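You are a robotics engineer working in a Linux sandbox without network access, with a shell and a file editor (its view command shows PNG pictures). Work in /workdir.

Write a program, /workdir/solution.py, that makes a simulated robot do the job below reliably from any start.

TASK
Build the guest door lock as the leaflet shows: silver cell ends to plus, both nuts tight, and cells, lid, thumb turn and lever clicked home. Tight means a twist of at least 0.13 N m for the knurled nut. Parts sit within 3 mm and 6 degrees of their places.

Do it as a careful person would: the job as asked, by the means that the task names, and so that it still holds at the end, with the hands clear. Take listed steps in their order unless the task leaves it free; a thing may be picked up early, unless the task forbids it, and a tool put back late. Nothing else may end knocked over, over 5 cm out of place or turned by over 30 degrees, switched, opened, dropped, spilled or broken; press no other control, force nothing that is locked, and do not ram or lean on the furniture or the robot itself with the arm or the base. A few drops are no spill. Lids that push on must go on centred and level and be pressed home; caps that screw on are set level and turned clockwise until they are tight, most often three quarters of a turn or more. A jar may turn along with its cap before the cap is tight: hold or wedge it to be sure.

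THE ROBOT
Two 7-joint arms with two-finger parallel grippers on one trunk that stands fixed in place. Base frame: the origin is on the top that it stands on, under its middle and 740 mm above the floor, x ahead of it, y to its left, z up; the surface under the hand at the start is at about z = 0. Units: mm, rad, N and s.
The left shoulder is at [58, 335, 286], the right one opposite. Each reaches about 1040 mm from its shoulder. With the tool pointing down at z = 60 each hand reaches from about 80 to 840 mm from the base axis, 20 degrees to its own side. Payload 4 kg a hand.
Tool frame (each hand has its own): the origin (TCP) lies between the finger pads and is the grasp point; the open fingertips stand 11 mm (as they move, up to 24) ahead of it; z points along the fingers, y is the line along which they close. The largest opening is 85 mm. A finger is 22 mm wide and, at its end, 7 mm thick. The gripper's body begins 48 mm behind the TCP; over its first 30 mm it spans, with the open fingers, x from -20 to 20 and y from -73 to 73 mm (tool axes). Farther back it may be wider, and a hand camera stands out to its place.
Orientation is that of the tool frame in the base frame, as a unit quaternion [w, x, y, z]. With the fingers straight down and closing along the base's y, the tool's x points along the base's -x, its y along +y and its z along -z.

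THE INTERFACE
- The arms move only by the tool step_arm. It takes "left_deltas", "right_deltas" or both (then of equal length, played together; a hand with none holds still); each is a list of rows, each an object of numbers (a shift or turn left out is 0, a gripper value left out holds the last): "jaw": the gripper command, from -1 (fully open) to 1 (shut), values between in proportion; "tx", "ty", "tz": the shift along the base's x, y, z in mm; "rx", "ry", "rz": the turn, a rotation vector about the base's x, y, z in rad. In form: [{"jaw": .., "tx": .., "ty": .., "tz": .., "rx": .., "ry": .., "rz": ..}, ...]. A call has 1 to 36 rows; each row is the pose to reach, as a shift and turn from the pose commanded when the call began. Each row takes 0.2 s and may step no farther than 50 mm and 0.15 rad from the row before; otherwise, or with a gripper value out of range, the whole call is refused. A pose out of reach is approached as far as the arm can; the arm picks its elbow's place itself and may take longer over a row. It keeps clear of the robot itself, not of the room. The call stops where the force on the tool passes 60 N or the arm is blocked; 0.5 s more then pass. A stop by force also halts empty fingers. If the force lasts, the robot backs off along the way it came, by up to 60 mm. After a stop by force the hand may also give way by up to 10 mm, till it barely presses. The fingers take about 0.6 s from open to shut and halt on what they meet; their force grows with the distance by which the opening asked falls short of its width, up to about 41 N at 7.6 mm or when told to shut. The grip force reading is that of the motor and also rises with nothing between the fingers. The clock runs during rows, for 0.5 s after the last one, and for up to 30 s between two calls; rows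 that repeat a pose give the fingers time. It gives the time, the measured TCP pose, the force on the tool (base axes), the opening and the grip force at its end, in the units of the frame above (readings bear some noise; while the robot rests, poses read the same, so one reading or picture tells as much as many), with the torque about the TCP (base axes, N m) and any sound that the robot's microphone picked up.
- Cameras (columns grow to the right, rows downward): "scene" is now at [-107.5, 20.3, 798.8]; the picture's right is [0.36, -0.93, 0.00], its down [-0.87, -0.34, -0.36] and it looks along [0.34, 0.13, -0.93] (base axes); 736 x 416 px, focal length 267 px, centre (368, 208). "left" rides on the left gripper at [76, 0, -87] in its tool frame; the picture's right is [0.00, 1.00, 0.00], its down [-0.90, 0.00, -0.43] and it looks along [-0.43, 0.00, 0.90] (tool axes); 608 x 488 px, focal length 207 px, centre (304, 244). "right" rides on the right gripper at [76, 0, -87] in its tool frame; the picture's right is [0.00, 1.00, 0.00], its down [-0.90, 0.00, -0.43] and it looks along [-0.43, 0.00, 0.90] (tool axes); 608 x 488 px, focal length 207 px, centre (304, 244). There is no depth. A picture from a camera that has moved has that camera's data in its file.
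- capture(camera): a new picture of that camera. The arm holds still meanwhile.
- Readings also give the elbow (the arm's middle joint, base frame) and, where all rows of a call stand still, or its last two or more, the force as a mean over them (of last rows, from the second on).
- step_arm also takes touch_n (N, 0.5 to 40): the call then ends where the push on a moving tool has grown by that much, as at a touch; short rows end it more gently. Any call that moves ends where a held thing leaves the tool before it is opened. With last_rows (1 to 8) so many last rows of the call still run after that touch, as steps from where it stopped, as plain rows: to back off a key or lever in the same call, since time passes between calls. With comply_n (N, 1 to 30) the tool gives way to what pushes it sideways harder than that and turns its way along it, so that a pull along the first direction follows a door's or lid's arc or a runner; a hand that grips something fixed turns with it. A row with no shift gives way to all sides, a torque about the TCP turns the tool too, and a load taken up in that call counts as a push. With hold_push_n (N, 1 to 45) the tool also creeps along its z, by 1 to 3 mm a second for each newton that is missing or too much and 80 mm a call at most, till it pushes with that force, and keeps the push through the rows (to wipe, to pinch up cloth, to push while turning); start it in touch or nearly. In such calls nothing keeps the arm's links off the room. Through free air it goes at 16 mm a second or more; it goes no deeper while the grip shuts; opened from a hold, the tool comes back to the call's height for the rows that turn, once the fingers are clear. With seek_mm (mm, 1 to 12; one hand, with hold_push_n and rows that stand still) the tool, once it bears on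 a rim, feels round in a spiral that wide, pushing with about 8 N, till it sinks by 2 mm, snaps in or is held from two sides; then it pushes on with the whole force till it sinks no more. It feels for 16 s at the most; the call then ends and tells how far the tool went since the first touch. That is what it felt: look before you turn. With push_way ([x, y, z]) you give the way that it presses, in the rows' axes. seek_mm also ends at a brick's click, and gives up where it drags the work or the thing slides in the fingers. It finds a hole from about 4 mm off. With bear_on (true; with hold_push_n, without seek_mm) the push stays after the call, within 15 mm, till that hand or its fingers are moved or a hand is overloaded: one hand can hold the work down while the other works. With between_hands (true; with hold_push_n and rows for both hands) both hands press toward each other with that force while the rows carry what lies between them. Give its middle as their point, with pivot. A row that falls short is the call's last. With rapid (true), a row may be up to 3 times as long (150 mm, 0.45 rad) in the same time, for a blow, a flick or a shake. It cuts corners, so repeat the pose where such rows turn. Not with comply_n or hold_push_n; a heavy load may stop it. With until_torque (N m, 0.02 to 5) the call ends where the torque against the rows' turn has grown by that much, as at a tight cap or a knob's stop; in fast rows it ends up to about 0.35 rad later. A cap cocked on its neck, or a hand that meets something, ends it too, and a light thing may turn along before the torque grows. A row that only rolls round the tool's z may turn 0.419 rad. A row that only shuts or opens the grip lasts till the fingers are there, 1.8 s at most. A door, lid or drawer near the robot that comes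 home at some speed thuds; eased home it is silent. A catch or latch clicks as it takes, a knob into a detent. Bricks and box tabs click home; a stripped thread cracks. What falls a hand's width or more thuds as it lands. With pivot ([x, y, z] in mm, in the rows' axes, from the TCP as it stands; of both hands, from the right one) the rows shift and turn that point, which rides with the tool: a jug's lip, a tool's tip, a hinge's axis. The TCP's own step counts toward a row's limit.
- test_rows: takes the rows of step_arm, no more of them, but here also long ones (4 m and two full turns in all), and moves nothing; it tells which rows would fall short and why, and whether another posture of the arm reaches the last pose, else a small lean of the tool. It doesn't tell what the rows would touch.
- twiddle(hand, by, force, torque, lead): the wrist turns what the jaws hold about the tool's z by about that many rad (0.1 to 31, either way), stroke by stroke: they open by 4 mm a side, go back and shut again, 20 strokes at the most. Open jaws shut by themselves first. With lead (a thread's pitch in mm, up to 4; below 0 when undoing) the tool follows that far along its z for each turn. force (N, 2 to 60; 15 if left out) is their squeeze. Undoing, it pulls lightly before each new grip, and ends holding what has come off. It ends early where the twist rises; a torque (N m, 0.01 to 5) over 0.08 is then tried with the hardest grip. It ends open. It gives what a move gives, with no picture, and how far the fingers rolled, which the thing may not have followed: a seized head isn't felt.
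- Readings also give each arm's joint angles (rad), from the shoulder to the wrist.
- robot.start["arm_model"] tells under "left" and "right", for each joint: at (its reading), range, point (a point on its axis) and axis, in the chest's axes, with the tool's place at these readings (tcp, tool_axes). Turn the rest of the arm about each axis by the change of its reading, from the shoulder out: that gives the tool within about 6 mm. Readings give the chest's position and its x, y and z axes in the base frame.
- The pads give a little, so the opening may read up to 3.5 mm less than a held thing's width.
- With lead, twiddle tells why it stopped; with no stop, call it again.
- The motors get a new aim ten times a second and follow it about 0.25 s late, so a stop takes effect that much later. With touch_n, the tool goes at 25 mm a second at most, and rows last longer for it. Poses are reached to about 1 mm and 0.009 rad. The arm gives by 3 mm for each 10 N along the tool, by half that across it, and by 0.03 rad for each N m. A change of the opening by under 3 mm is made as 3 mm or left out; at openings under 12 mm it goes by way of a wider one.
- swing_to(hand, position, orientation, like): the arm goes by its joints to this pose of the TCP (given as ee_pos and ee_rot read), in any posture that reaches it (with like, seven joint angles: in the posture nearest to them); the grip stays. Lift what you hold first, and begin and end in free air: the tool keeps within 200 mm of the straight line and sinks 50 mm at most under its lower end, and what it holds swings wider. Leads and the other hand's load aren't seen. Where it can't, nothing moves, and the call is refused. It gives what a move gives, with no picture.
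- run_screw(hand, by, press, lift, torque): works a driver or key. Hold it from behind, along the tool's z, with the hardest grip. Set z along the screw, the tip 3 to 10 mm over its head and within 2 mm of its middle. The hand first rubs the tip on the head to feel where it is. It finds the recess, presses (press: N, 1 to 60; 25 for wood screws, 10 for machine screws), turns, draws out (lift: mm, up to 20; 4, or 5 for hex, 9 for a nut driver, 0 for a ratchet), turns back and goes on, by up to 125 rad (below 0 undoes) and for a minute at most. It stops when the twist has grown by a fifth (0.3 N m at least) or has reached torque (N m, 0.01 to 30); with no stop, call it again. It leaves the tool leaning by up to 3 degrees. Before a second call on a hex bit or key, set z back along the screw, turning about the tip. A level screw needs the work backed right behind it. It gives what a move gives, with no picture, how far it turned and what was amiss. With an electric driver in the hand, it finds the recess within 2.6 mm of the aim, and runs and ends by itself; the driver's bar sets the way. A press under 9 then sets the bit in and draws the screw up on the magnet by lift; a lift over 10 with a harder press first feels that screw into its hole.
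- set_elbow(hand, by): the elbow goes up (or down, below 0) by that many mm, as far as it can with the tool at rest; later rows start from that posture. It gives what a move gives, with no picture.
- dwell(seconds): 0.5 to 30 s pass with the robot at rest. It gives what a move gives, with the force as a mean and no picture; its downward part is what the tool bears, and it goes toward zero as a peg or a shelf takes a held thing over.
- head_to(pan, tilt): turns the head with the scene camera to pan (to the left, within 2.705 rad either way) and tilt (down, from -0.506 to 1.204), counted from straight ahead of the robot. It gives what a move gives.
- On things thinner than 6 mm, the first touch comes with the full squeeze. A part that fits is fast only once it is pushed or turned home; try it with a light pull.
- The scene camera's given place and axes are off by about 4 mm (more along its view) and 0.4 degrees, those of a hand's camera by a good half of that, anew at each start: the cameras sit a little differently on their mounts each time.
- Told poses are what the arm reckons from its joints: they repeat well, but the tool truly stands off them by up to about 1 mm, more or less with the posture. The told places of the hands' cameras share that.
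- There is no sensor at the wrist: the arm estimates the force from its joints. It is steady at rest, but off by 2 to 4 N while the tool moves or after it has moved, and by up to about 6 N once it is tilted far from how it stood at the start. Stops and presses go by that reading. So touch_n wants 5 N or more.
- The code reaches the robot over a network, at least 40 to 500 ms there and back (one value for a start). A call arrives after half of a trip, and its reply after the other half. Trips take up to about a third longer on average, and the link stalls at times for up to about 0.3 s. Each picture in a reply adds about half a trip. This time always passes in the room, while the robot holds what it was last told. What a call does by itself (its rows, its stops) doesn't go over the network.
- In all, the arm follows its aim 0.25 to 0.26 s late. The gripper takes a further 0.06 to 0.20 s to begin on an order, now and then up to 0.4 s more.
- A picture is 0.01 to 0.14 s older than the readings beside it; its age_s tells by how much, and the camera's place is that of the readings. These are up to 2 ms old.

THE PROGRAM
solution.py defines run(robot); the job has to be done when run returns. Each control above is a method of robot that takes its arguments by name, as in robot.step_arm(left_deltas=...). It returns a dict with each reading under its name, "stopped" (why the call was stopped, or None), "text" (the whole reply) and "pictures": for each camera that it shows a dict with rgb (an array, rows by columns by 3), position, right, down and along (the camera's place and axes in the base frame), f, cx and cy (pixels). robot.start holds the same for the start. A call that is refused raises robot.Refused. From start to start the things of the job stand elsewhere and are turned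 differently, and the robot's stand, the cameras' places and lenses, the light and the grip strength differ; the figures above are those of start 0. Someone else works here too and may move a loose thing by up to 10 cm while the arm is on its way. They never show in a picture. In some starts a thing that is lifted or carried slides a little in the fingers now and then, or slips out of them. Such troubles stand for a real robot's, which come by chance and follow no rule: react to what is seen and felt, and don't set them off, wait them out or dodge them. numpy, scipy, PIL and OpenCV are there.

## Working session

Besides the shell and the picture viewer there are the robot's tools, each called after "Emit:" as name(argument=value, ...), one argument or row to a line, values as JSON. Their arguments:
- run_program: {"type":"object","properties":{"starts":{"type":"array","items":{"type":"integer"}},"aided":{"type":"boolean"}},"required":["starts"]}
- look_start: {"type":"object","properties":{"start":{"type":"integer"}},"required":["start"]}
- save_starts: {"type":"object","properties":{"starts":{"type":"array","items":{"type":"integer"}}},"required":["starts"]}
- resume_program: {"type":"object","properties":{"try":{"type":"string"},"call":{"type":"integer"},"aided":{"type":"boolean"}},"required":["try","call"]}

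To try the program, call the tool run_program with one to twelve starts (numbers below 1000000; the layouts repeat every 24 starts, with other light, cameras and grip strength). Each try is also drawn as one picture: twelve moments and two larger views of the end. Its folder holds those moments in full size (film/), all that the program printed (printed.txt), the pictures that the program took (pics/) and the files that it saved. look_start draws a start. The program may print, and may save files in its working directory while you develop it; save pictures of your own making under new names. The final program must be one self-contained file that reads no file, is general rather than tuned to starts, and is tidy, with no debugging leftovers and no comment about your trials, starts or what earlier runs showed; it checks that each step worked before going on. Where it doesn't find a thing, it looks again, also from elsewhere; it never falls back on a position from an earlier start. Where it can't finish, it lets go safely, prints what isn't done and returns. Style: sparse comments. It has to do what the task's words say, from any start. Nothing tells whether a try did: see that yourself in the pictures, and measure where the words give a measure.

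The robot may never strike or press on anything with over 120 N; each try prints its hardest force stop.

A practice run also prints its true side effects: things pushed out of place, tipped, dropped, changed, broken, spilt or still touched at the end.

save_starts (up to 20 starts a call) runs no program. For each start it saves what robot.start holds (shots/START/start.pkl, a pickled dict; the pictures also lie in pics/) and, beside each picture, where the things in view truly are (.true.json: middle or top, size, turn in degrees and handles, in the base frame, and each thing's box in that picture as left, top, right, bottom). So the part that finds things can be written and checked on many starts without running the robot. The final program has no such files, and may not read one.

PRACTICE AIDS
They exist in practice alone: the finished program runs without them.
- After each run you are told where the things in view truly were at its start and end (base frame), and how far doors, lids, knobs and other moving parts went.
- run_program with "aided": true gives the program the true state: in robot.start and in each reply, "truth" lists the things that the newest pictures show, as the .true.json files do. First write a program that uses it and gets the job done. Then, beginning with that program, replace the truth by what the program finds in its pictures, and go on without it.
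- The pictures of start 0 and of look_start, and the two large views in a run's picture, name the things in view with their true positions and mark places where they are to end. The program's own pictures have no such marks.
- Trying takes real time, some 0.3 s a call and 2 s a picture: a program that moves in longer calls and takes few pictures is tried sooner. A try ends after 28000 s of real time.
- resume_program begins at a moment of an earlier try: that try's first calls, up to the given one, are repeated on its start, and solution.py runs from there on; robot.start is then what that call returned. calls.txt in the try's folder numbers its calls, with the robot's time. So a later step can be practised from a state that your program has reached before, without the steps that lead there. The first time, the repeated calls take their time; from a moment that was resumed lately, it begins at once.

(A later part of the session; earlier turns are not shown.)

View /tmp/m.png

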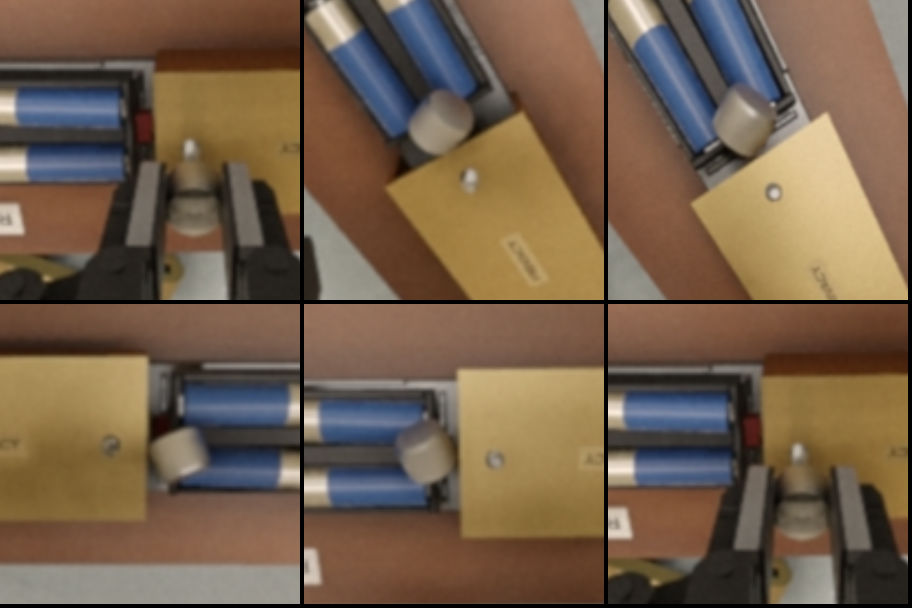

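```bash
cd /workdir; for r in runs/024_* runs/025_*; do awk -v r=$r '/^## plan nut direct/{f=1;side=$5} f&&/in hand/{ih=$0} f&&/heights/{h=$0} f&&/twidd/{if(!t){t=$0}} f&&/^##   nut /{sub(/^## +in hand/,"",ih); sub(/^## +heights/,"",h); n=split(t,a,"p\\["); print substr(r,6), side, h, "|", $NF, $4,$5,$6; f=0;t=""}' $r/trace.txt; done | cut -c1-150
```

```text
024_start13 right  [6.18 6.08] [ 0.04 -0.86] [-1.4 -0.2  1.6] | 38.257 the twist at
024_start13 left  [4.96 4.96] [-0.14 -0.01] [-1.5 -1.4  0.9] | 38.291999999999994 the twist at
024_start14 right  [4.89 4.79] [-0.31 -0.39] [1.6 0.4 1.3] | 38.205 the twist at
024_start14 left  [4.79 4.79] [-0.36 -0.4 ] [0.3 1.3 0.6] | 38.343999999999994 the twist at
024_start15 right  [4.77 4.77] [ 0.09 -0.06] [ 0.3  0.8 -1. ] | 37.663999999999994 the twist at
024_start15 right  [5.31 5.31] [ 0.07 -0.48] [-0.8  0.6 -2.2] | 38.135 the twist at
024_start16 right  [5.28 4.18] [0.01 0.09] [ 0.2  1.7 -4.6] | 38.379 the twist at
024_start16 left  [4.84 3.74] [-0.37 -0.23] [-0.8 -0.6 -1.6] | 37.681 the twist at
024_start17 right  [5.87 5.87] [ 0.49 -0.56] [ 1.7 -1.5 -0.9] | 38.309 the twist at
024_start17 right  [5.43 5.33] [ 0.33 -0.34] [ 1.2 -1.4 -0.1] | 37.645999999999994 the twist at
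024_start18 right  [5.36 5.36] [-0.1 -0.6] [ 0.9 -1.5  1.8] | 37.645999999999994 the twist at
024_start18 right  [5.24 4.44] [-0.11 -0.04] [ 0.8  1.5 -1.4] | 37.629 the twist at
024_start19 right  [5.48 3.48] [0.01 0.69] [ 0.7  2.1 -2.4] | 37.629 the twist at
024_start19 right  [5.34 4.64] [-0.29  0.23] [-0.5  1.2  0.4] | 37.663999999999994 the twist at
024_start20 right  [5.07 4.07] [0.1  0.04] [-1.6 -0.1 -0.7] | 38.745999999999995 the twist at
024_start20 right  [5.03 5.03] [-0.08 -0.03] [-1.1 -0.2  1.7] | 37.331999999999994 the twist at
024_start21 right  [5.52 5.42] [-0.09 -0.4 ] [-0.4  0.6 -0.1] | 37.645999999999994 the twist at
024_start21 right  [6.34 4.94] [0.63 0.4 ] [ 1.3  0.5 -0.5] | 37.645999999999994 the twist at
024_start22 right  [6.02 5.92] [ 0.07 -0.47] [-1.1 -1.   1.2] | 38.275 the twist at
024_start22 right  [6.1 6.1] [-0.26  0.06] [-1.  -0.8  1.8] | 37.785999999999994 the twist at
024_start23 right  [5.16 4.86] [-0.36 -0.01] [0.6 2.7 1.7] | 37.681 the twist at
024_start23 right  [5.26 5.26] [-0.46  0.05] [0.3 2.6 2.5] | 37.699 the twist at
025_start36 right  [5.87 5.47] [-0.39  0.65] [ 0.5 -0.2  3.7] | 37.593999999999994 the twist at
025_start36 right  [5.3 5.3] [-0.   -0.26] [-0.2 -1.3  4.7] | 37.611 the twist at
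025_start37 right  [5.92 5.52] [-0.1  -0.18] [-1.7  0.7  2.2] | 37.629 the twist at
025_start37 left  [5.84 4.34] [ 0.43 -0.77] [ 1.1 -0.6 -2.1] | 2.094 the grip shut
025_start38 right  [5.68 5.58] [ 0.17 -0.56] [ 0.8 -0.1  2.6] | 38.205 the twist at
025_start38 left  [5.31 5.31] [-0.14 -0.2 ] [ 0.  -0.1  3.1] | 38.239999999999995 the twist at
025_start39 right  [5.82 5.82] [-0.28 -0.68] [ 0.5 -0.3  2.3] | 37.663999999999994 the twist at
025_start39 right  [5.3 4.9] [ 0.56 -0.35] [0.9 0.9 0.4] | 38.029999999999994 the twist at
025_start40 right  [5.68 5.68] [0.16 0.05] [-2.7  0.8  0.1] | 38.291999999999994 the twist at
025_start40 left  [4.01 4.01] [-0.48 -0.52] [-1.3 -0.5  0.5] | 37.699 the twist at
025_start41 right  [5.81 5.61] [-0.21 -0.12] [-0.5  0.3  1.5] | 38.309 the twist at
025_start41 right  [6.09 5.99] [ 0.07 -0.44] [-1.6 -0.4 -0.1] | 38.693 the twist at
025_start42 right  [6.04 4.64] [-0.21  0.02] [-2.2  0.6 -2.3] | 37.645999999999994 the twist at
025_start42 right  [5.66 4.36] [-0.19  0.32] [-1.5  0.8 -1. ] | 37.645999999999994 the twist at
025_start43 right  [5.69 5.69] [ 0.03 -0.6 ] [ 0.3 -0.2  1. ] | 37.629 the twist at
025_start43 right  [5.17 5.07] [-0.21 -0.16] [ 0.  -0.9  0.3] | 37.663999999999994 the twist at
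025_start44 right  [5.3 5.3] [ 0.08 -0.46] [-0.6 -0.3  1.3] | 38.291999999999994 the twist at
025_start44 right  [6.13 6.13] [-0.04  0.07] [0.2 0.1 1.3] | 38.309 the twist at
025_start45 right  [5.19 5.19] [ 0.13 -0.52] [1.5 2.7 0.9] | 38.169999999999995 the twist at
025_start45 right  [5.49 5.39] [-0.22 -0.24] [4.  2.2 0.7] | 38.047999999999995 the twist at
025_start46 right  [5.13 5.13] [-0.27  0.07] [ 1.5 -0.4 -0.2] | 38.291999999999994 the twist at
025_start46 right  [5.57 5.57] [0.33 0.18] [ 0.4 -0.9 -0.2] | 37.471999999999994 the twist at
025_start47 right  [5.25 5.25] [-0.45 -0.17] [-3.1 -0.5  1.6] | 37.663999999999994 the twist at
025_start47 right  [5.77 5.67] [ 0.02 -0.5 ] [-1.8  0.6  1.6] | 38.379 the twist at
```

```bash
cd /workdir; cat src/c_models.py src/c2_grip.py; cat src/k_bench.py
```

```text
# ---------------------------------------------------------------- the kit
# Each thing's origin lies under its middle. The door's x runs towards the cells, its y towards its label.

STUFFS = ['table', 'door', 'wood', 'brass', 'green', 'blue', 'red', 'steel', 'grey', 'black', 'white']
LETTERS = (70, 25)
WORK_AREA = (350, 600)
TOP, PLATE, COVER_TOP = 60.0, 64.0, 86.0
SPINDLE_X, TAILPIECE_X, STUD_XS = -101.4, -57.4, (-140.5, 15.6)
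SIGNS = (-1, 1)
SHAPES = {
    'door': Shape([
        box(185, (-60, 70), (16, TOP), 'door'),
        box(151.4, 24, (TOP, PLATE), 'steel'),
        box((91.7, 148.3), (41.7, 58.3), on(TOP), 'white'),
        *[box((s * 132, s * 168), (-80, 90), (0, 16), 'wood', trust=0) for s in SIGNS],
        box((-113, -89), (-68, -60), (30, 46), 'brass', trust=0),
        box((SPINDLE_X - 24, SPINDLE_X + 24), 24, (PLATE, 68), 'steel', trust=0),
        *[box((48, 138), (s * 22.5, s * 24), (PLATE, 67.5), 'steel', trust=0) for s in SIGNS],
        *[post(x, y, 3.45, (PLATE, 68), 'brass') for x, y in ((-36.4, 14), (-36.4, -14), (-4.4, 7), (-4.4, -14))],
        *[post(x, y, 1.5, (68, 73), 'brass', 0) for x, y in ((-36.4, -14), (-4.4, 7))],
        *[post(x, 0, 3.9, (PLATE, 83.3), 'steel') for x in STUD_XS],
        *[post(x, 0, 2.3, (83.3, 95), 'steel', 0.3) for x in STUD_XS],
    ]),
    'cassette': Shape([
        box(20, 20, (0, 12), 'grey'),
        post(0, 0, 13, (12, 14), 'brass'),
        box(5.7, 5.7, on(14), 'black', trust=0.2),
    ]),
    'board': Shape([
        box(22, 21, (0, 1.5), 'green'),
        box(8.9, 9.8, (1.5, 12.6), 'steel'),
        box((-6, 11.6), (14.4, 18.8), (1.5, 5), 'white'),
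        *[box((x - 3, x + 3), (y - 2.5, y + 2.5), (1.5, 2.6), 'black', trust=0.7)
          for x, y in ((-17, 10), (-17, 0), (0, -16), (15, -8))],
    ]),
    'block': Shape([box(75, 20, (0, 26), 'wood')]),
    'spindle': Shape([box(4, 4, (0, 70), 'steel')]),
    'tailpiece': Shape([box(3, 3, (0, 56), 'brass')]),
    'holder': Shape([
        box((-53.5, 58.5), 22, (0, 2.4), 'black'),
        *[box((2.5 + s * 54.2, 2.5 + s * 56), 22, (2.4, 13.6), 'black') for s in SIGNS],
        *[box((-51.7, 56.7), (s * 19.8, s * 22), (2.4, 11.4), 'black') for s in SIGNS],
        box((1.5, 3.5), 19.8, (2.4, 13.4), 'black', trust=0.5),
        box((-51.7, 56.7), 3, (2.4, 10.2), 'black', trust=0.5),
        box((-58.5, -53.5), 6, (0, 6.5), 'red'),
    ]),
    'cell': Shape([
        box((-25, 12), 7, (0, 14), 'blue', 0),
        box((12, 25), 7, (0, 14), 'steel', 0),
    ]),
    'cover': Shape([
        *hood(91.5, 28, 26, -1, 'brass'),
        *[post(x, 0, radius, on(26), 'black') for x, radius in ((-76.7, 2.7), (-38.4, 6.9), (5.6, 5.4), (79.3, 2.9))],
    ]),
    'nut': Shape([
        post(0, 0, 8.6, (0, 12.1), 'steel'),
        post(0, 0, 7.6, (12.1, 13.3), 'steel', 0.3),
    ], spacing=0.8),
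    'lid': Shape(hood(62.7, 27.8, 26, 1, 'grey')),
    'thumb turn': Shape([
        post(0, 0, 11.8, (0, 6), 'brass'),
        box(17, 6.1, (6, 20.8), 'brass'),
        box(15.8, 4.8, (20.8, 22), 'brass', trust=0.3),
    ]),
    'lever': Shape([
        post(0, 0, 12.9, (0, 44.6), 'brass'),
        box(9.2, (5, 113), (35, 42.4), 'brass'),
        box(6.3, (5, 115), (32.2, 44.7), 'brass'),
    ]),
    'rest': Shape([box(66.5, 20, (0, 8.5), 'wood')]),
    'prop': Shape([box(6.5, 12, (0, 31.5), 'wood'), box((-109.5, -103.5), 3, (0, 11.5), 'steel')]),
}
FOLDS = {'cassette': 4, 'spindle': 4, 'tailpiece': 4, 'nut': 12, 'thumb turn': 2, 'block': 2, 'rest': 2}
# Which of its own directions a thing can have up as it lies. The first is how it is laid out.
X, Y, Z = np.eye(3)
RESTS = {
    'cassette': [Z, -Z, X], 'board': [Z, -Z], 'spindle': [X, Z], 'tailpiece': [X, Z], 'holder': [Z, -Z, Y, -Y],
    'cell': [Z], 'cover': [Z, -Z, Y, -Y], 'nut': [Z, -Z, X], 'lid': [Z, -Z, Y, -Y],
    'thumb turn': [Z, -Z, Y - 0.38 * Z, X], 'lever': [X - Y / 31, -X - Y / 31, -Z, Z - 0.315 * Y],
    'block': [Z], 'rest': [Z], 'prop': [],
}
KIT = [*RESTS, 'cell', 'cell', 'cell', 'nut', 'rest']
PINS = ('spindle', 'tailpiece')
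PRINTED = {'lid': 26, 'holder': 2.4}  # the heights of faces with print on them
# Things that stand in or on another, and where.
STANDS = {'spindle': ('block', shift(-50, 0, 6)), 'tailpiece': ('block', shift(z=6)), 'prop': ('rest', shift(60, 0, 8.5))}


def alike(kind):
    """The turns that leave a thing looking the same."""
    count = FOLDS.get(kind, 1)
    turns = [turn(z=2 * pi * k / count) for k in range(count)]
    if kind in PINS:
        turns += [shift(z=SHAPES[kind].high[2]) @ turn(x=pi) @ same for same in turns]
    return turns


def lying(kind, up):
    """The pose of a thing that lies on z = 0 with its middle over the origin."""
    shape = SHAPES[kind]
    pose = tilted(up).T @ shift(*-shape.middle)
    return raised(pose, -apply(pose, shape.skin)[:, 2].min())


def tipped(kind, ups):
    """Which of its directions a thing has up once it has tipped over, for each that it has up when let go."""
    points = SHAPES[kind].skin - SHAPES[kind].balance
    for _ in range(70):
        low = points[(ups @ points.T).argmin(-1)]
        ups = unit(ups + 0.03 * unit(low - (low * ups).sum(-1, keepdims=True) * ups))
    rests = np.array([same[:3, :3] @ unit(up) for up in RESTS[kind] for same in alike(kind)])
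    return rests[(ups @ rests.T).argmax(-1)]


def settled(kind, pose, up):
    """The pose on the bench that a thing falls into, to end with that direction of its own up."""
    centre = apply(pose, SHAPES[kind].middle)
    pose = shift(*centre) @ tilted(pose[:3, :3] @ up).T @ shift(*-centre) @ pose
    return raised(pose, -apply(pose, SHAPES[kind].skin)[:, 2].min())


def tip_reach(opening):
    """How far the fingertips stand ahead of the TCP."""
    return float(np.interp(opening, [0, 8, 21, 42, 64, 85], [24.4, 24.7, 24.5, 22.6, 18.3, 11.2]))


@functools.cache
def gripper(opening):
    half, tip = opening / 2, tip_reach(opening)
    solids = [box(20, 42, (-103, -48), 'black', trust=0),
              box((-55, -20), 18, (-125, -85), 'black', trust=0),
              box((60, 99), 18, (-135, -88), 'black', trust=0),
              box((-45, 85), 50, (-178, -133), 'white', trust=0),
              post(0, 0, 40, (-135, -100), 'black', 0),
              post(0, 0, 46, (-310, -178), 'white', 0)]
    for s in SIGNS:
        solids += [box(11, (s * half, s * (half + 6.7)), (tip - 37.5, tip), 'black'),
                   box(9, (s * (half + 6), s * (half + 13)), (tip - 40, tip - 6), 'black', trust=0),
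                   box(14.5, (s * (half + 1), s * (half + 20)), (tip - 50, tip - 36), 'black', trust=0),
                   box(14.5, (s * (half + 10), s * (half + 35)), (tip - 62, tip - 44), 'black', trust=0),
                   box(19.5, (s * (half / 2 + 1), s * (half / 2 + 47)), (-62, tip - 56), 'black', trust=0),
                   box(19.5, (s * 10, s * 72), (-90, -55), 'black', trust=0)]
    return Shape(solids)

# ---------------------------------------------------------------- the bench

CORNER, CELL, CELLS = np.array([-150.0, -1100.0]), 5.0, (210, 400)
TALLEST = 340.0
GROUND = np.dstack([np.dstack(np.indices(CELLS)) * CELL + CORNER + CELL / 2, np.zeros(CELLS)])


def cells_of(points):
    return tuple(np.clip((points[:, :2] - CORNER) / CELL, 0, np.array(CELLS) - 1).astype(int).T)


def tips(tool, opening):
    return tool @ shift(z=tip_reach(opening))


class Bench:
    """What stands where, and the ways between it."""

    def __init__(self, robot):
        self.robot, self.reading = robot, robot.start
        self.arms = [Arm(self, side) for side in ('left', 'right')]
        self.body = Thing('body', np.eye(4), Shape(
            [post(*arm.shoulder[:2], 52, (0, 350), 'white') for arm in self.arms]
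            + [post(0, 0, 56, (0, 120), 'grey'), box((-60, 60), 32, (0, 400), 'grey')]))
        self.door, self.fitted, self.loose = None, [], []
        self.missing = [Thing(kind, None) for kind in KIT]
        self.clutter = np.zeros(CELLS)  # how deep a place lies within things that are not of the kit
        self.fixtures = np.zeros(CELLS, bool)  # where the large ones of these stand
        self.bad_tools, self.drags = [], 0

    @property
    def middle(self):
        return self.door.pose[:3, 3] if self.door else np.array([300.0, 0, 0])

    def things(self, *but):
        return [t for t in [self.door] + self.fitted + self.loose if t and t not in but]

    def other(self, arm):
        return self.arms[arm is self.arms[0]]

    def shunned(self, arm, tool):
        return any(arm is a and norm(tool[:3, 3] - t[:3, 3]) < 12 and angle_between(tool, t) < 0.2
                   for a, t in self.bad_tools)

    def crowding(self, tool, opening, *but):
        """How near the hand comes to things at this pose, as a cost."""
        points = apply(tool, gripper(round(opening, 1)).skin)
        gaps = np.array([t.gap(points, 8) for t in self.things(*but) if norm(t.middle - tool[:3, 3]) < 400] + [8])
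        body = self.body.gap(points, 30)
        if gaps.min() < 0.7 or points[:, 2].min() < 1 or body < 6:
            return np.inf
        return 2 * ((1 - gaps / 8) ** 2).sum() + 2 * (1 - body / 30) + self.buried(points) / 8

    def buried(self, points):
        """How far the points lie under a safe height over the clutter."""
        depth = self.clutter[cells_of(points)]
        return (np.minimum(2 * depth + 50, TALLEST) - points[:, 2])[depth > 0].max(initial=0)

    def over_fixtures(self, tool):
        return self.fixtures[cells_of(apply(tool, gripper(85.0).skin))].any()

    def relief(self, *but):
        """A map of the heights of everything on the bench."""
        heights = np.minimum(2 * self.clutter + 20 * (self.clutter > 0), TALLEST)
        for thing in self.things(*but):
            points = thing.skin
            np.maximum.at(heights, cells_of(points), points[:, 2])
        return maximum_filter(heights, 3)

    def free_spots(self, part):
        """Clear places on the bench, near the part and in easy reach."""
        points = GROUND.reshape(-1, 3)
        free = (self.relief(part) == 0) & (self.body.shape.distance(points) > 40).reshape(CELLS)
        room = distance_transform_edt(free).ravel() * CELL
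        stretch = np.maximum(np.abs(cdist(points[:, :2], [arm.shoulder[:2] for arm in self.arms]) - 440) - 150, 0)
        merit = np.minimum(room, part.shape.radius + 60) - 0.1 * norm(points - part.middle, axis=1)
        merit -= 0.4 * np.maximum(150 - points[:, 0], 0) + 1000 * (room < part.shape.radius / 2 + 12)
        spots = []
        for far in [stretch.min(1)] * 3 + [stretch.max(1)] * 3:
            spots.append(points[(merit - far).argmax(), :2])
            merit[norm(points[:, :2] - spots[-1], axis=1) < 100] = -np.inf
        return spots

    def has_room(self, part, pose):
        points = apply(pose, part.shape.skin)
        return not self.clutter[cells_of(points)].any() and all(t.gap(points) > 12 for t in self.things(part))

    def go_over(self, arm, tool):
        """Brings the empty hand to the travel height over a pose."""
        self.other(arm).park()
        joints = arm.joints_for(aloft(tool), tool)
        arm.rise()
        if np.abs(joints - arm.joints).max() < 0.25:
            return unstopped(arm.move(aloft(tool)))
        path = [arm.chain(q)[1] for q in np.linspace(arm.joints, joints, 12)[1:-1]]
        if any(self.buried(apply(pose, gripper(85.0).skin)) or self.over_fixtures(pose) for pose in path):
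            arm.park()
        arm.swing(aloft(tool), joints)

    def carry(self, arm, goal):
        """Takes the load to a pose, low over what lies on the way. It is turned half way there."""
        self.other(arm).park()
        if lean(arm.tool) + lean(goal) > 1.3:
            return self.carry_high(arm, goal)
        first, last = arm.joints, arm.joints_for(goal)
        route = lambda a, b, count: [arm.chain(q)[1] for q in np.linspace(a, b, count)]
        path = route(first, last, 20)
        spin = sum(rotvec(inv(a) @ b)[2] for a, b in zip(path, path[1:])) * arm.signs[6]
        before, after = (first + last) / 2, (first + last) / 2
        if abs(spin) > 0.35:
            before[6], after[6] = np.clip(before[6] + np.array([-spin, spin]) / 2, -2.9, 2.9)
        count = len(line(path[0], path[1:], 2.0, np.inf)) // 20 + 2
        path = route(first, before, count) + route(before, after, 15) + route(after, last, count)
        heights = maximum_filter(self.relief(arm.load), 7).clip(28)
        points = np.vstack([gripper(round(arm.opening)).skin[::3], apply(arm.hold, arm.load.shape.skin)])
        needs = []
        for pose in path:
            world = apply(pose, points)
            needs.append(min(300, pose[2, 3] + 12 + (heights[cells_of(world)] - world[:, 2]).max()))
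        needs = np.r_[max(needs[0], arm.tool[2, 3] + 20), needs[1:count], max(needs[count:-count]), needs[-count:]]
        needs[-1] = max(needs[-1], goal[2, 3])
        rows = np.arange(len(needs))
        levels = (maximum_filter(needs, 3) - 14 * np.abs(rows - rows[:, None])).max(1)
        there, on_from = ([raised(pose, z - pose[2, 3]) for pose, z in zip(path[part], levels[part])]
                          for part in (slice(count), slice(-count, None)))
        up = raised(arm.tool, levels[0] - arm.tool[2, 3])
        poses = line(arm.tool, [up], 12) + line(up, there[1:], 45)
        if after[6] != before[6]:
            unstopped(arm.rows(poses))
            arm.roll(after[6] - before[6])
            poses = []
        poses += line(poses[-1] if poses else arm.tool, on_from[1:], 45) + line(on_from[-1], [goal], 15)
        unstopped(arm.rows(poses + [goal] * 2))

    def carry_high(self, arm, goal):
        """For a hand that leans far: in rows, the elbow would swing out."""
        unstopped(arm.move(aloft(raised(arm.tool, 20)), step=15))
        arm.swing(aloft(goal), arm.joints_for(aloft(goal), goal))
        unstopped(arm.move(goal, step=15, rest=2))

    def look_from(self, arm, tool):
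        self.go_over(arm, tool)
        unstopped(arm.move(tool, rest=2, opening=85))
        return arm.look()

    def shown(self, arm, tool, points):
        """The share of the points that the hand's camera would see from that pose."""
        camera = tool @ arm.camera.pose
        local, eye = apply(inv(camera), points), camera[:3, 3]
        seen = (np.abs(local[:, :2]) < local[:, 2:] * [1.25, 1.0]).all(1)
        for thing in [self.body, self.door, Thing('hand', tool, gripper(85.0)), *self.fitted]:
            seen[thing.cast(eye, unit(points - eye), norm(local, axis=1) - 3)[0]] = False
        return seen.mean()

    def viewpoint(self, arms, x, y, z, yaws, points=None):
        """The easiest arm and tool pose over that spot for a picture, of the points if there are any."""
        best = np.inf, None, None
        for (rank, yaw), arm in itertools.product(enumerate(yaws), arms):
            tool = flat(x, y, z, yaw) @ DOWN @ shift(x=-40)
            cost = arm.posture(aloft(tool), tool)[1] + 0.4 * rank + norm(tool[:2, 3] - arm.shoulder[:2]) / 500
            if cost < best[0] and not self.over_fixtures(tool) and (points is None or self.shown(arm, tool, points) > 0.7):
                cost += 3 * self.crowding(tool, 85.0)
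                best = min(best, (cost, arm, tool), key=lambda entry: entry[0])
        return best[1:]
```

```bash
cd /workdir; for r in runs/024_start1[346] runs/025_start3[678] runs/025_start4[0-2]; do echo $r; grep -B2 -A1 -m100 'twidd' $r/trace.txt | grep -A2 -B1 'heights' | grep -v '^--' | grep -v heights| cut -c1-200; done | head -70; grep -A3 'twidd' runs/025_start37/trace.txt | cut -c1-200 | head -20
```

```text
runs/024_start13
338 t878.2 step_ r {'touch_n': 12} p[246.1, 239.6, 119.4] F[-1.4, -0.2, 1.6] w16.8 g38.7 ey-27.9 stopped in row 4 (right hand): TOUCH
339 t908.0 twidd r {'by': 5.2, 'force': 20, 'torque': 0.2, 'lead': 0.8} p[245.3, 240.3, 118.9] F[-1.1, 0.2, 1.1] w25.7 g0.1 ey-36.9 fingers rolled: 5.201 | strokes: 3
##     joints [ 1.2   0.85 -0.13  1.17  0.12  1.13 -0.77] [179.9 -36.9 562.9] 5.201
379 t1188.5 step_ l {'touch_n': 12} p[244.8, 83.7, 119.0] F[-1.5, -1.4, 0.9] w17.5 g39.0 ey227.0 stopped in row 3 (left hand): TOUCH
380 t1200.4 twidd l {'by': 5.2, 'force': 20, 'torque': 0.2, 'lead': 0.8} p[244.5, 83.7, 118.6] F[-1.5, -0.7, -0.4] w27.1 g0.0 ey328.9 fingers rolled: 5.201 | strokes: 2
##     joints [ 0.04  0.75 -1.35  2.2   0.94  0.99  2.73] [343.  328.9 597.9] 5.201
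runs/024_start14
343 t898.9 step_ r {'touch_n': 12} p[245.6, -160.6, 118.8] F[1.6, 0.4, 1.3] w16.8 g34.8 ey-284.9 stopped in row 3 (right hand): TOUCH
344 t922.4 twidd r {'by': 5.2, 'force': 20, 'torque': 0.2, 'lead': 0.8} p[244.9, -160.3, 117.9] F[1.2, -2.6, -0.1] w26.0 g0.0 ey-78.0 fingers rolled: 5.201 | strokes: 3
##     joints [ 1.82  0.64  1.58  2.42 -0.85  0.93 -2.75] [  9.1 -78.  619.2] 5.201
403 t1290.2 step_ l {'touch_n': 12} p[244.5, -316.3, 118.3] F[0.3, 1.3, 0.6] w17.9 g34.8 ey-22.0 stopped in row 4 (left hand): TOUCH
404 t1310.8 twidd l {'by': 5.2, 'force': 20, 'torque': 0.2, 'lead': 0.8} p[244.8, -316.5, 117.7] F[0.2, 0.4, -2.3] w27.9 g0.0 ey-14.1 fingers rolled: 5.201 | strokes: 3
##     joints [ 1.21  1.07 -0.27  0.72  0.25  1.38  0.14] [193.9 -14.1 488. ] 5.201
runs/024_start16
385 t1094.0 step_ r {'touch_n': 12} p[295.6, 91.2, 117.8] F[0.2, 1.7, -4.6] w17.6 g28.1 ey-122.8 stopped in row 4 (right hand): TOUCH
386 t1115.2 twidd r {'by': 5.2, 'force': 20, 'torque': 0.2, 'lead': 0.8} p[294.8, 89.5, 117.5] F[0.2, 0.5, -1.3] w26.6 g0.0 ey-89.0 fingers rolled: 5.201 | strokes: 3
##     joints [ 1.32  0.63  0.42  1.68 -0.32  0.9  -1.78] [127. -89. 624.] 5.201
417 t1361.5 step_ l {'touch_n': 12} p[295.3, -66.6, 118.3] F[-0.8, -0.6, -1.6] w18.0 g28.2 ey135.1 stopped in row 4 (left hand): TOUCH
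418 t1373.5 twidd l {'by': 5.2, 'force': 20, 'torque': 0.2, 'lead': 0.8} p[295.0, -66.6, 118.7] F[-1.2, -0.2, -0.5] w28.1 g0.0 ey215.9 fingers rolled: 5.201 | strokes: 2
##     joints [ 0.38  0.92 -1.18  1.71  0.92  1.17  2.86] [371.  215.9 544.9] 5.201
runs/025_start36
371 t929.1 step_ r {'touch_n': 12} p[294.7, 190.7, 118.5] F[0.5, -0.2, 3.7] w16.8 g39.5 ey-60.9 stopped in row 4 (right hand): TOUCH
372 t950.1 twidd r {'by': 5.2, 'force': 20, 'torque': 0.2, 'lead': 0.8} p[295.4, 189.8, 117.6] F[-0.9, -1.1, 1.5] w25.7 g0.1 ey-42.1 fingers rolled: 5.201 | strokes: 3
##     joints [ 1.3   0.79  0.3   1.32 -0.24  1.06 -0.93] [146.  -42.1 580. ] 5.201
runs/025_start37
338 t822.6 step_ r {'touch_n': 12} p[244.7, 240.3, 118.5] F[-1.7, 0.7, 2.2] w18.0 g30.0 ey-26.1 stopped in row 4 (right hand): TOUCH
339 t852.2 twidd r {'by': 5.2, 'force': 20, 'torque': 0.2, 'lead': 0.8} p[244.6, 240.0, 117.7] F[-1.1, 1.1, 0.8] w27.5 g0.0 ey-36.1 fingers rolled: 5.201 | strokes: 3
##     joints [ 1.19  0.86 -0.13  1.16  0.12  1.14 -0.78] [182.  -36.1 561.1] 5.201
381 t1137.5 step_ l {'touch_n': 12} p[244.7, 83.8, 117.4] F[1.1, -0.6, -2.1] w16.8 g29.6 ey223.0 stopped in row 3 (left hand): TOUCH
382 t1159.5 twidd l {'by': 5.2, 'force': 20, 'torque': 0.2, 'lead': 0.8} p[242.8, 85.0, 119.6] F[-0.5, 1.9, 0.6] w0.0 g24.0 ey292.1 fingers rolled: 2.094 | strokes: 2 | stopped: the grip shut on nothi
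##     joints [ 0.25  0.46 -0.88  2.2   0.54  0.72  0.6 ] [239.2 292.1 665.1] 2.094
runs/025_start38
337 t891.0 step_ r {'touch_n': 12} p[245.4, -160.3, 118.7] F[0.8, -0.1, 2.6] w16.7 g33.4 ey-281.1 stopped in row 3 (right hand): TOUCH
338 t915.1 twidd r {'by': 5.2, 'force': 20, 'torque': 0.2, 'lead': 0.8} p[244.5, -160.4, 118.3] F[1.5, 1.0, 1.4] w25.8 g0.0 ey-88.0 fingers rolled: 5.201 | strokes: 3
##     joints [ 1.8   0.61  1.56  2.42 -0.83  0.9  -2.76] [ 14.2 -88.  627.9] 5.201
398 t1292.8 step_ l {'touch_n': 12} p[245.3, -316.0, 118.2] F[0.0, -0.1, 3.1] w17.9 g32.6 ey-20.9 stopped in row 5 (left hand): TOUCH
399 t1313.4 twidd l {'by': 5.2, 'force': 20, 'torque': 0.2, 'lead': 0.8} p[245.1, -316.9, 117.9] F[-0.4, 0.9, 1.7] w27.7 g0.1 ey-13.0 fingers rolled: 5.201 | strokes: 3
##     joints [ 1.21  1.07 -0.27  0.72  0.24  1.37  0.15] [196. -13. 488.] 5.201
runs/025_start40
373 t1030.6 step_ r {'touch_n': 12} p[295.1, 90.9, 118.8] F[-2.7, 0.8, 0.1] w17.1 g30.1 ey-120.0 stopped in row 4 (right hand): TOUCH
374 t1051.7 twidd r {'by': 5.2, 'force': 20, 'torque': 0.2, 'lead': 0.8} p[294.8, 90.6, 118.6] F[-2.7, -0.7, -0.7] w26.7 g0.1 ey-90.0 fingers rolled: 5.201 | strokes: 3
##     joints [ 1.31  0.63  0.39  1.67 -0.29  0.91 -1.3 ] [130.9 -90.  624. ] 5.201
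407 t1286.2 step_ l {'touch_n': 12} p[294.6, -67.8, 118.3] F[-1.3, -0.5, 0.5] w18.0 g29.9 ey137.9 stopped in row 4 (left hand): TOUCH
408 t1298.0 twidd l {'by': 5.2, 'force': 20, 'torque': 0.2, 'lead': 0.8} p[296.8, -67.7, 117.2] F[-0.1, -0.3, -1.2] w27.9 g0.0 ey215.1 fingers rolled: 5.201 | strokes: 2
##     joints [ 0.38  0.93 -1.17  1.7   0.92  1.17  2.87] [372.  215.1 544.1] 5.201
runs/025_start41
321 t805.8 step_ r {'touch_n': 12} p[294.4, -9.5, 118.4] F[-0.5, 0.3, 1.5] w17.7 g31.5 ey-164.8 stopped in row 3 (right hand): TOUCH
322 t837.6 twidd r {'by': 5.2, 'force': 20, 'torque': 0.2, 'lead': 0.8} p[294.3, -10.0, 118.8] F[-0.2, 0.3, -2.4] w26.8 g0.1 ey-152.0 fingers rolled: 5.201 | strokes: 4
##     joints [ 1.2   0.47  0.36  1.96 -0.23  0.75 -0.67] [ 134.9 -152.   660. ] 5.201
runs/025_start42
310 t693.8 step_ r {'touch_n': 12} p[295.0, -10.5, 117.4] F[-2.2, 0.6, -2.3] w17.6 g26.0 ey-173.1 stopped in row 4 (right hand): TOUCH
311 t725.2 twidd r {'by': 5.2, 'force': 20, 'torque': 0.2, 'lead': 0.8} p[294.5, -10.7, 116.9] F[-0.6, -1.0, 1.4] w27.2 g0.0 ey-149.8 fingers rolled: 5.201 | strokes: 4
##     joints [ 1.2   0.47  0.36  1.96 -0.22  0.74 -0.69] [ 135.1 -149.8  658.8] 5.201
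343 t955.7 step_ r {'touch_n': 12} p[294.8, -166.5, 117.3] F[-1.5, 0.8, -1.0] w16.8 g25.2 ey-255.9 stopped in row 3 (right hand): TOUCH
344 t978.1 twidd r {'by': 5.2, 'force': 20, 'torque': 0.2, 'lead': 0.8} p[295.1, -166.9, 116.6] F[-3.2, -1.2, 0.6] w26.0 g0.1 ey-18.9 fingers rolled: 5.201 | strokes: 3
##     joints [ 1.62  0.81  1.62  2.32 -0.94  1.11 -3.07] [ 56.  -18.9 570. ] 5.201
339 t852.2 twidd r {'by': 5.2, 'force': 20, 'torque': 0.2, 'lead': 0.8} p[244.6, 240.0, 117.7] F[-1.1, 1.1, 0.8] w27.5 g0.0 ey-36.1 fingers rolled: 5.201 | strokes: 3
##     joints [ 1.19  0.86 -0.13  1.16  0.12  1.14 -0.78] [182.  -36.1 561.1] 5.201
340 t853.1 set_e r {'by': 200} p[244.5, 240.0, 117.7] F[-1.1, 1.3, 0.9] w27.5 g0.1 ey-36.1 right hand out of reach, approached as far as the arm can: row 1
##     joints [ 1.2   0.86 -0.13  1.16  0.12  1.14 -0.78] [182.  -36.1 561.1]
341 t874.2 twidd r {'by': 5.2, 'force': 20, 'torque': 0.2, 'lead': 0.8} p[244.7, 240.6, 117.1] F[-0.8, 1.2, -0.2] w27.2 g0.0 ey-11.0 fingers rolled: 5.201 | strokes: 3
##     joints [ 1.44  0.87  0.37  1.17 -0.3   1.16 -2.57] [109.1 -11.  556. ] 10.402
342 t875.5 set_e r {'by': 200} p[244.7, 240.7, 117.2] F[-0.6, 1.2, 0.7] w27.2 g0.1 ey-19.1 right hand out of reach, approached as far as the arm can: row 1
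##     joints [ 1.36  0.86  0.21  1.17 -0.17  1.14 -2.65] [133.  -19.1 560. ]
343 t904.5 twidd r {'by': 5.2, 'force': 20, 'torque': 0.2, 'lead': 0.8} p[244.8, 240.1, 116.7] F[0.5, 1.7, 1.8] w26.9 g0.0 ey-26.9 fingers rolled: 5.201 | strokes: 3
##     joints [ 1.29  0.85  0.07  1.17 -0.05  1.13 -1.64] [152.9 -26.9 563.2] 15.602999999999998
344 t905.5 set_e r {'by': 200} p[244.8, 240.1, 116.8] F[0.3, 1.4, 1.6] w26.9 g0.1 ey-26.9 right hand out of reach, approached as far as the arm can: row 1
##     joints [ 1.29  0.85  0.07  1.17 -0.05  1.13 -1.64] [152.9 -26.9 563.2]
345 t936.0 twidd r {'by': 5.2, 'force': 20, 'torque': 0.2, 'lead': 0.8} p[244.3, 240.3, 116.2] F[-0.5, -0.7, 1.1] w26.0 g0.1 ey-36.1 fingers rolled: 5.201 | strokes: 4
##     joints [ 1.19  0.87 -0.16  1.16  0.14  1.14 -0.69] [185.9 -36.1 559. ] 20.804
346 t936.9 set_e r {'by': 200} p[244.3, 240.2, 116.1] F[-0.5, -0.8, 0.9] w26.0 g0.0 ey-36.1 right hand out of reach, approached as far as the arm can: row 1
##     joints [ 1.19  0.87 -0.16  1.16  0.14  1.14 -0.69] [185.9 -36.1 559. ]
347 t958.0 twidd r {'by': 5.2, 'force': 20, 'torque': 0.2, 'lead': 0.8} p[245.0, 240.0, 115.4] F[0.2, 1.2, 0.6] w26.0 g0.1 ey-10.0 fingers rolled: 5.201 | strokes: 3
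##     joints [ 1.42  0.88  0.35  1.16 -0.28  1.17 -2.49] [112.9 -10.  554. ] 26.005
348 t959.4 set_e r {'by': 200} p[245.0, 240.1, 115.7] F[0.4, 1.2, 0.9] w26.0 g0.0 ey-20.9 right hand out of reach, approached as far as the arm can: row 1
##     joints [ 1.32  0.86  0.13  1.15 -0.1   1.15 -2.6 ] [144.  -20.9 558.9]
```

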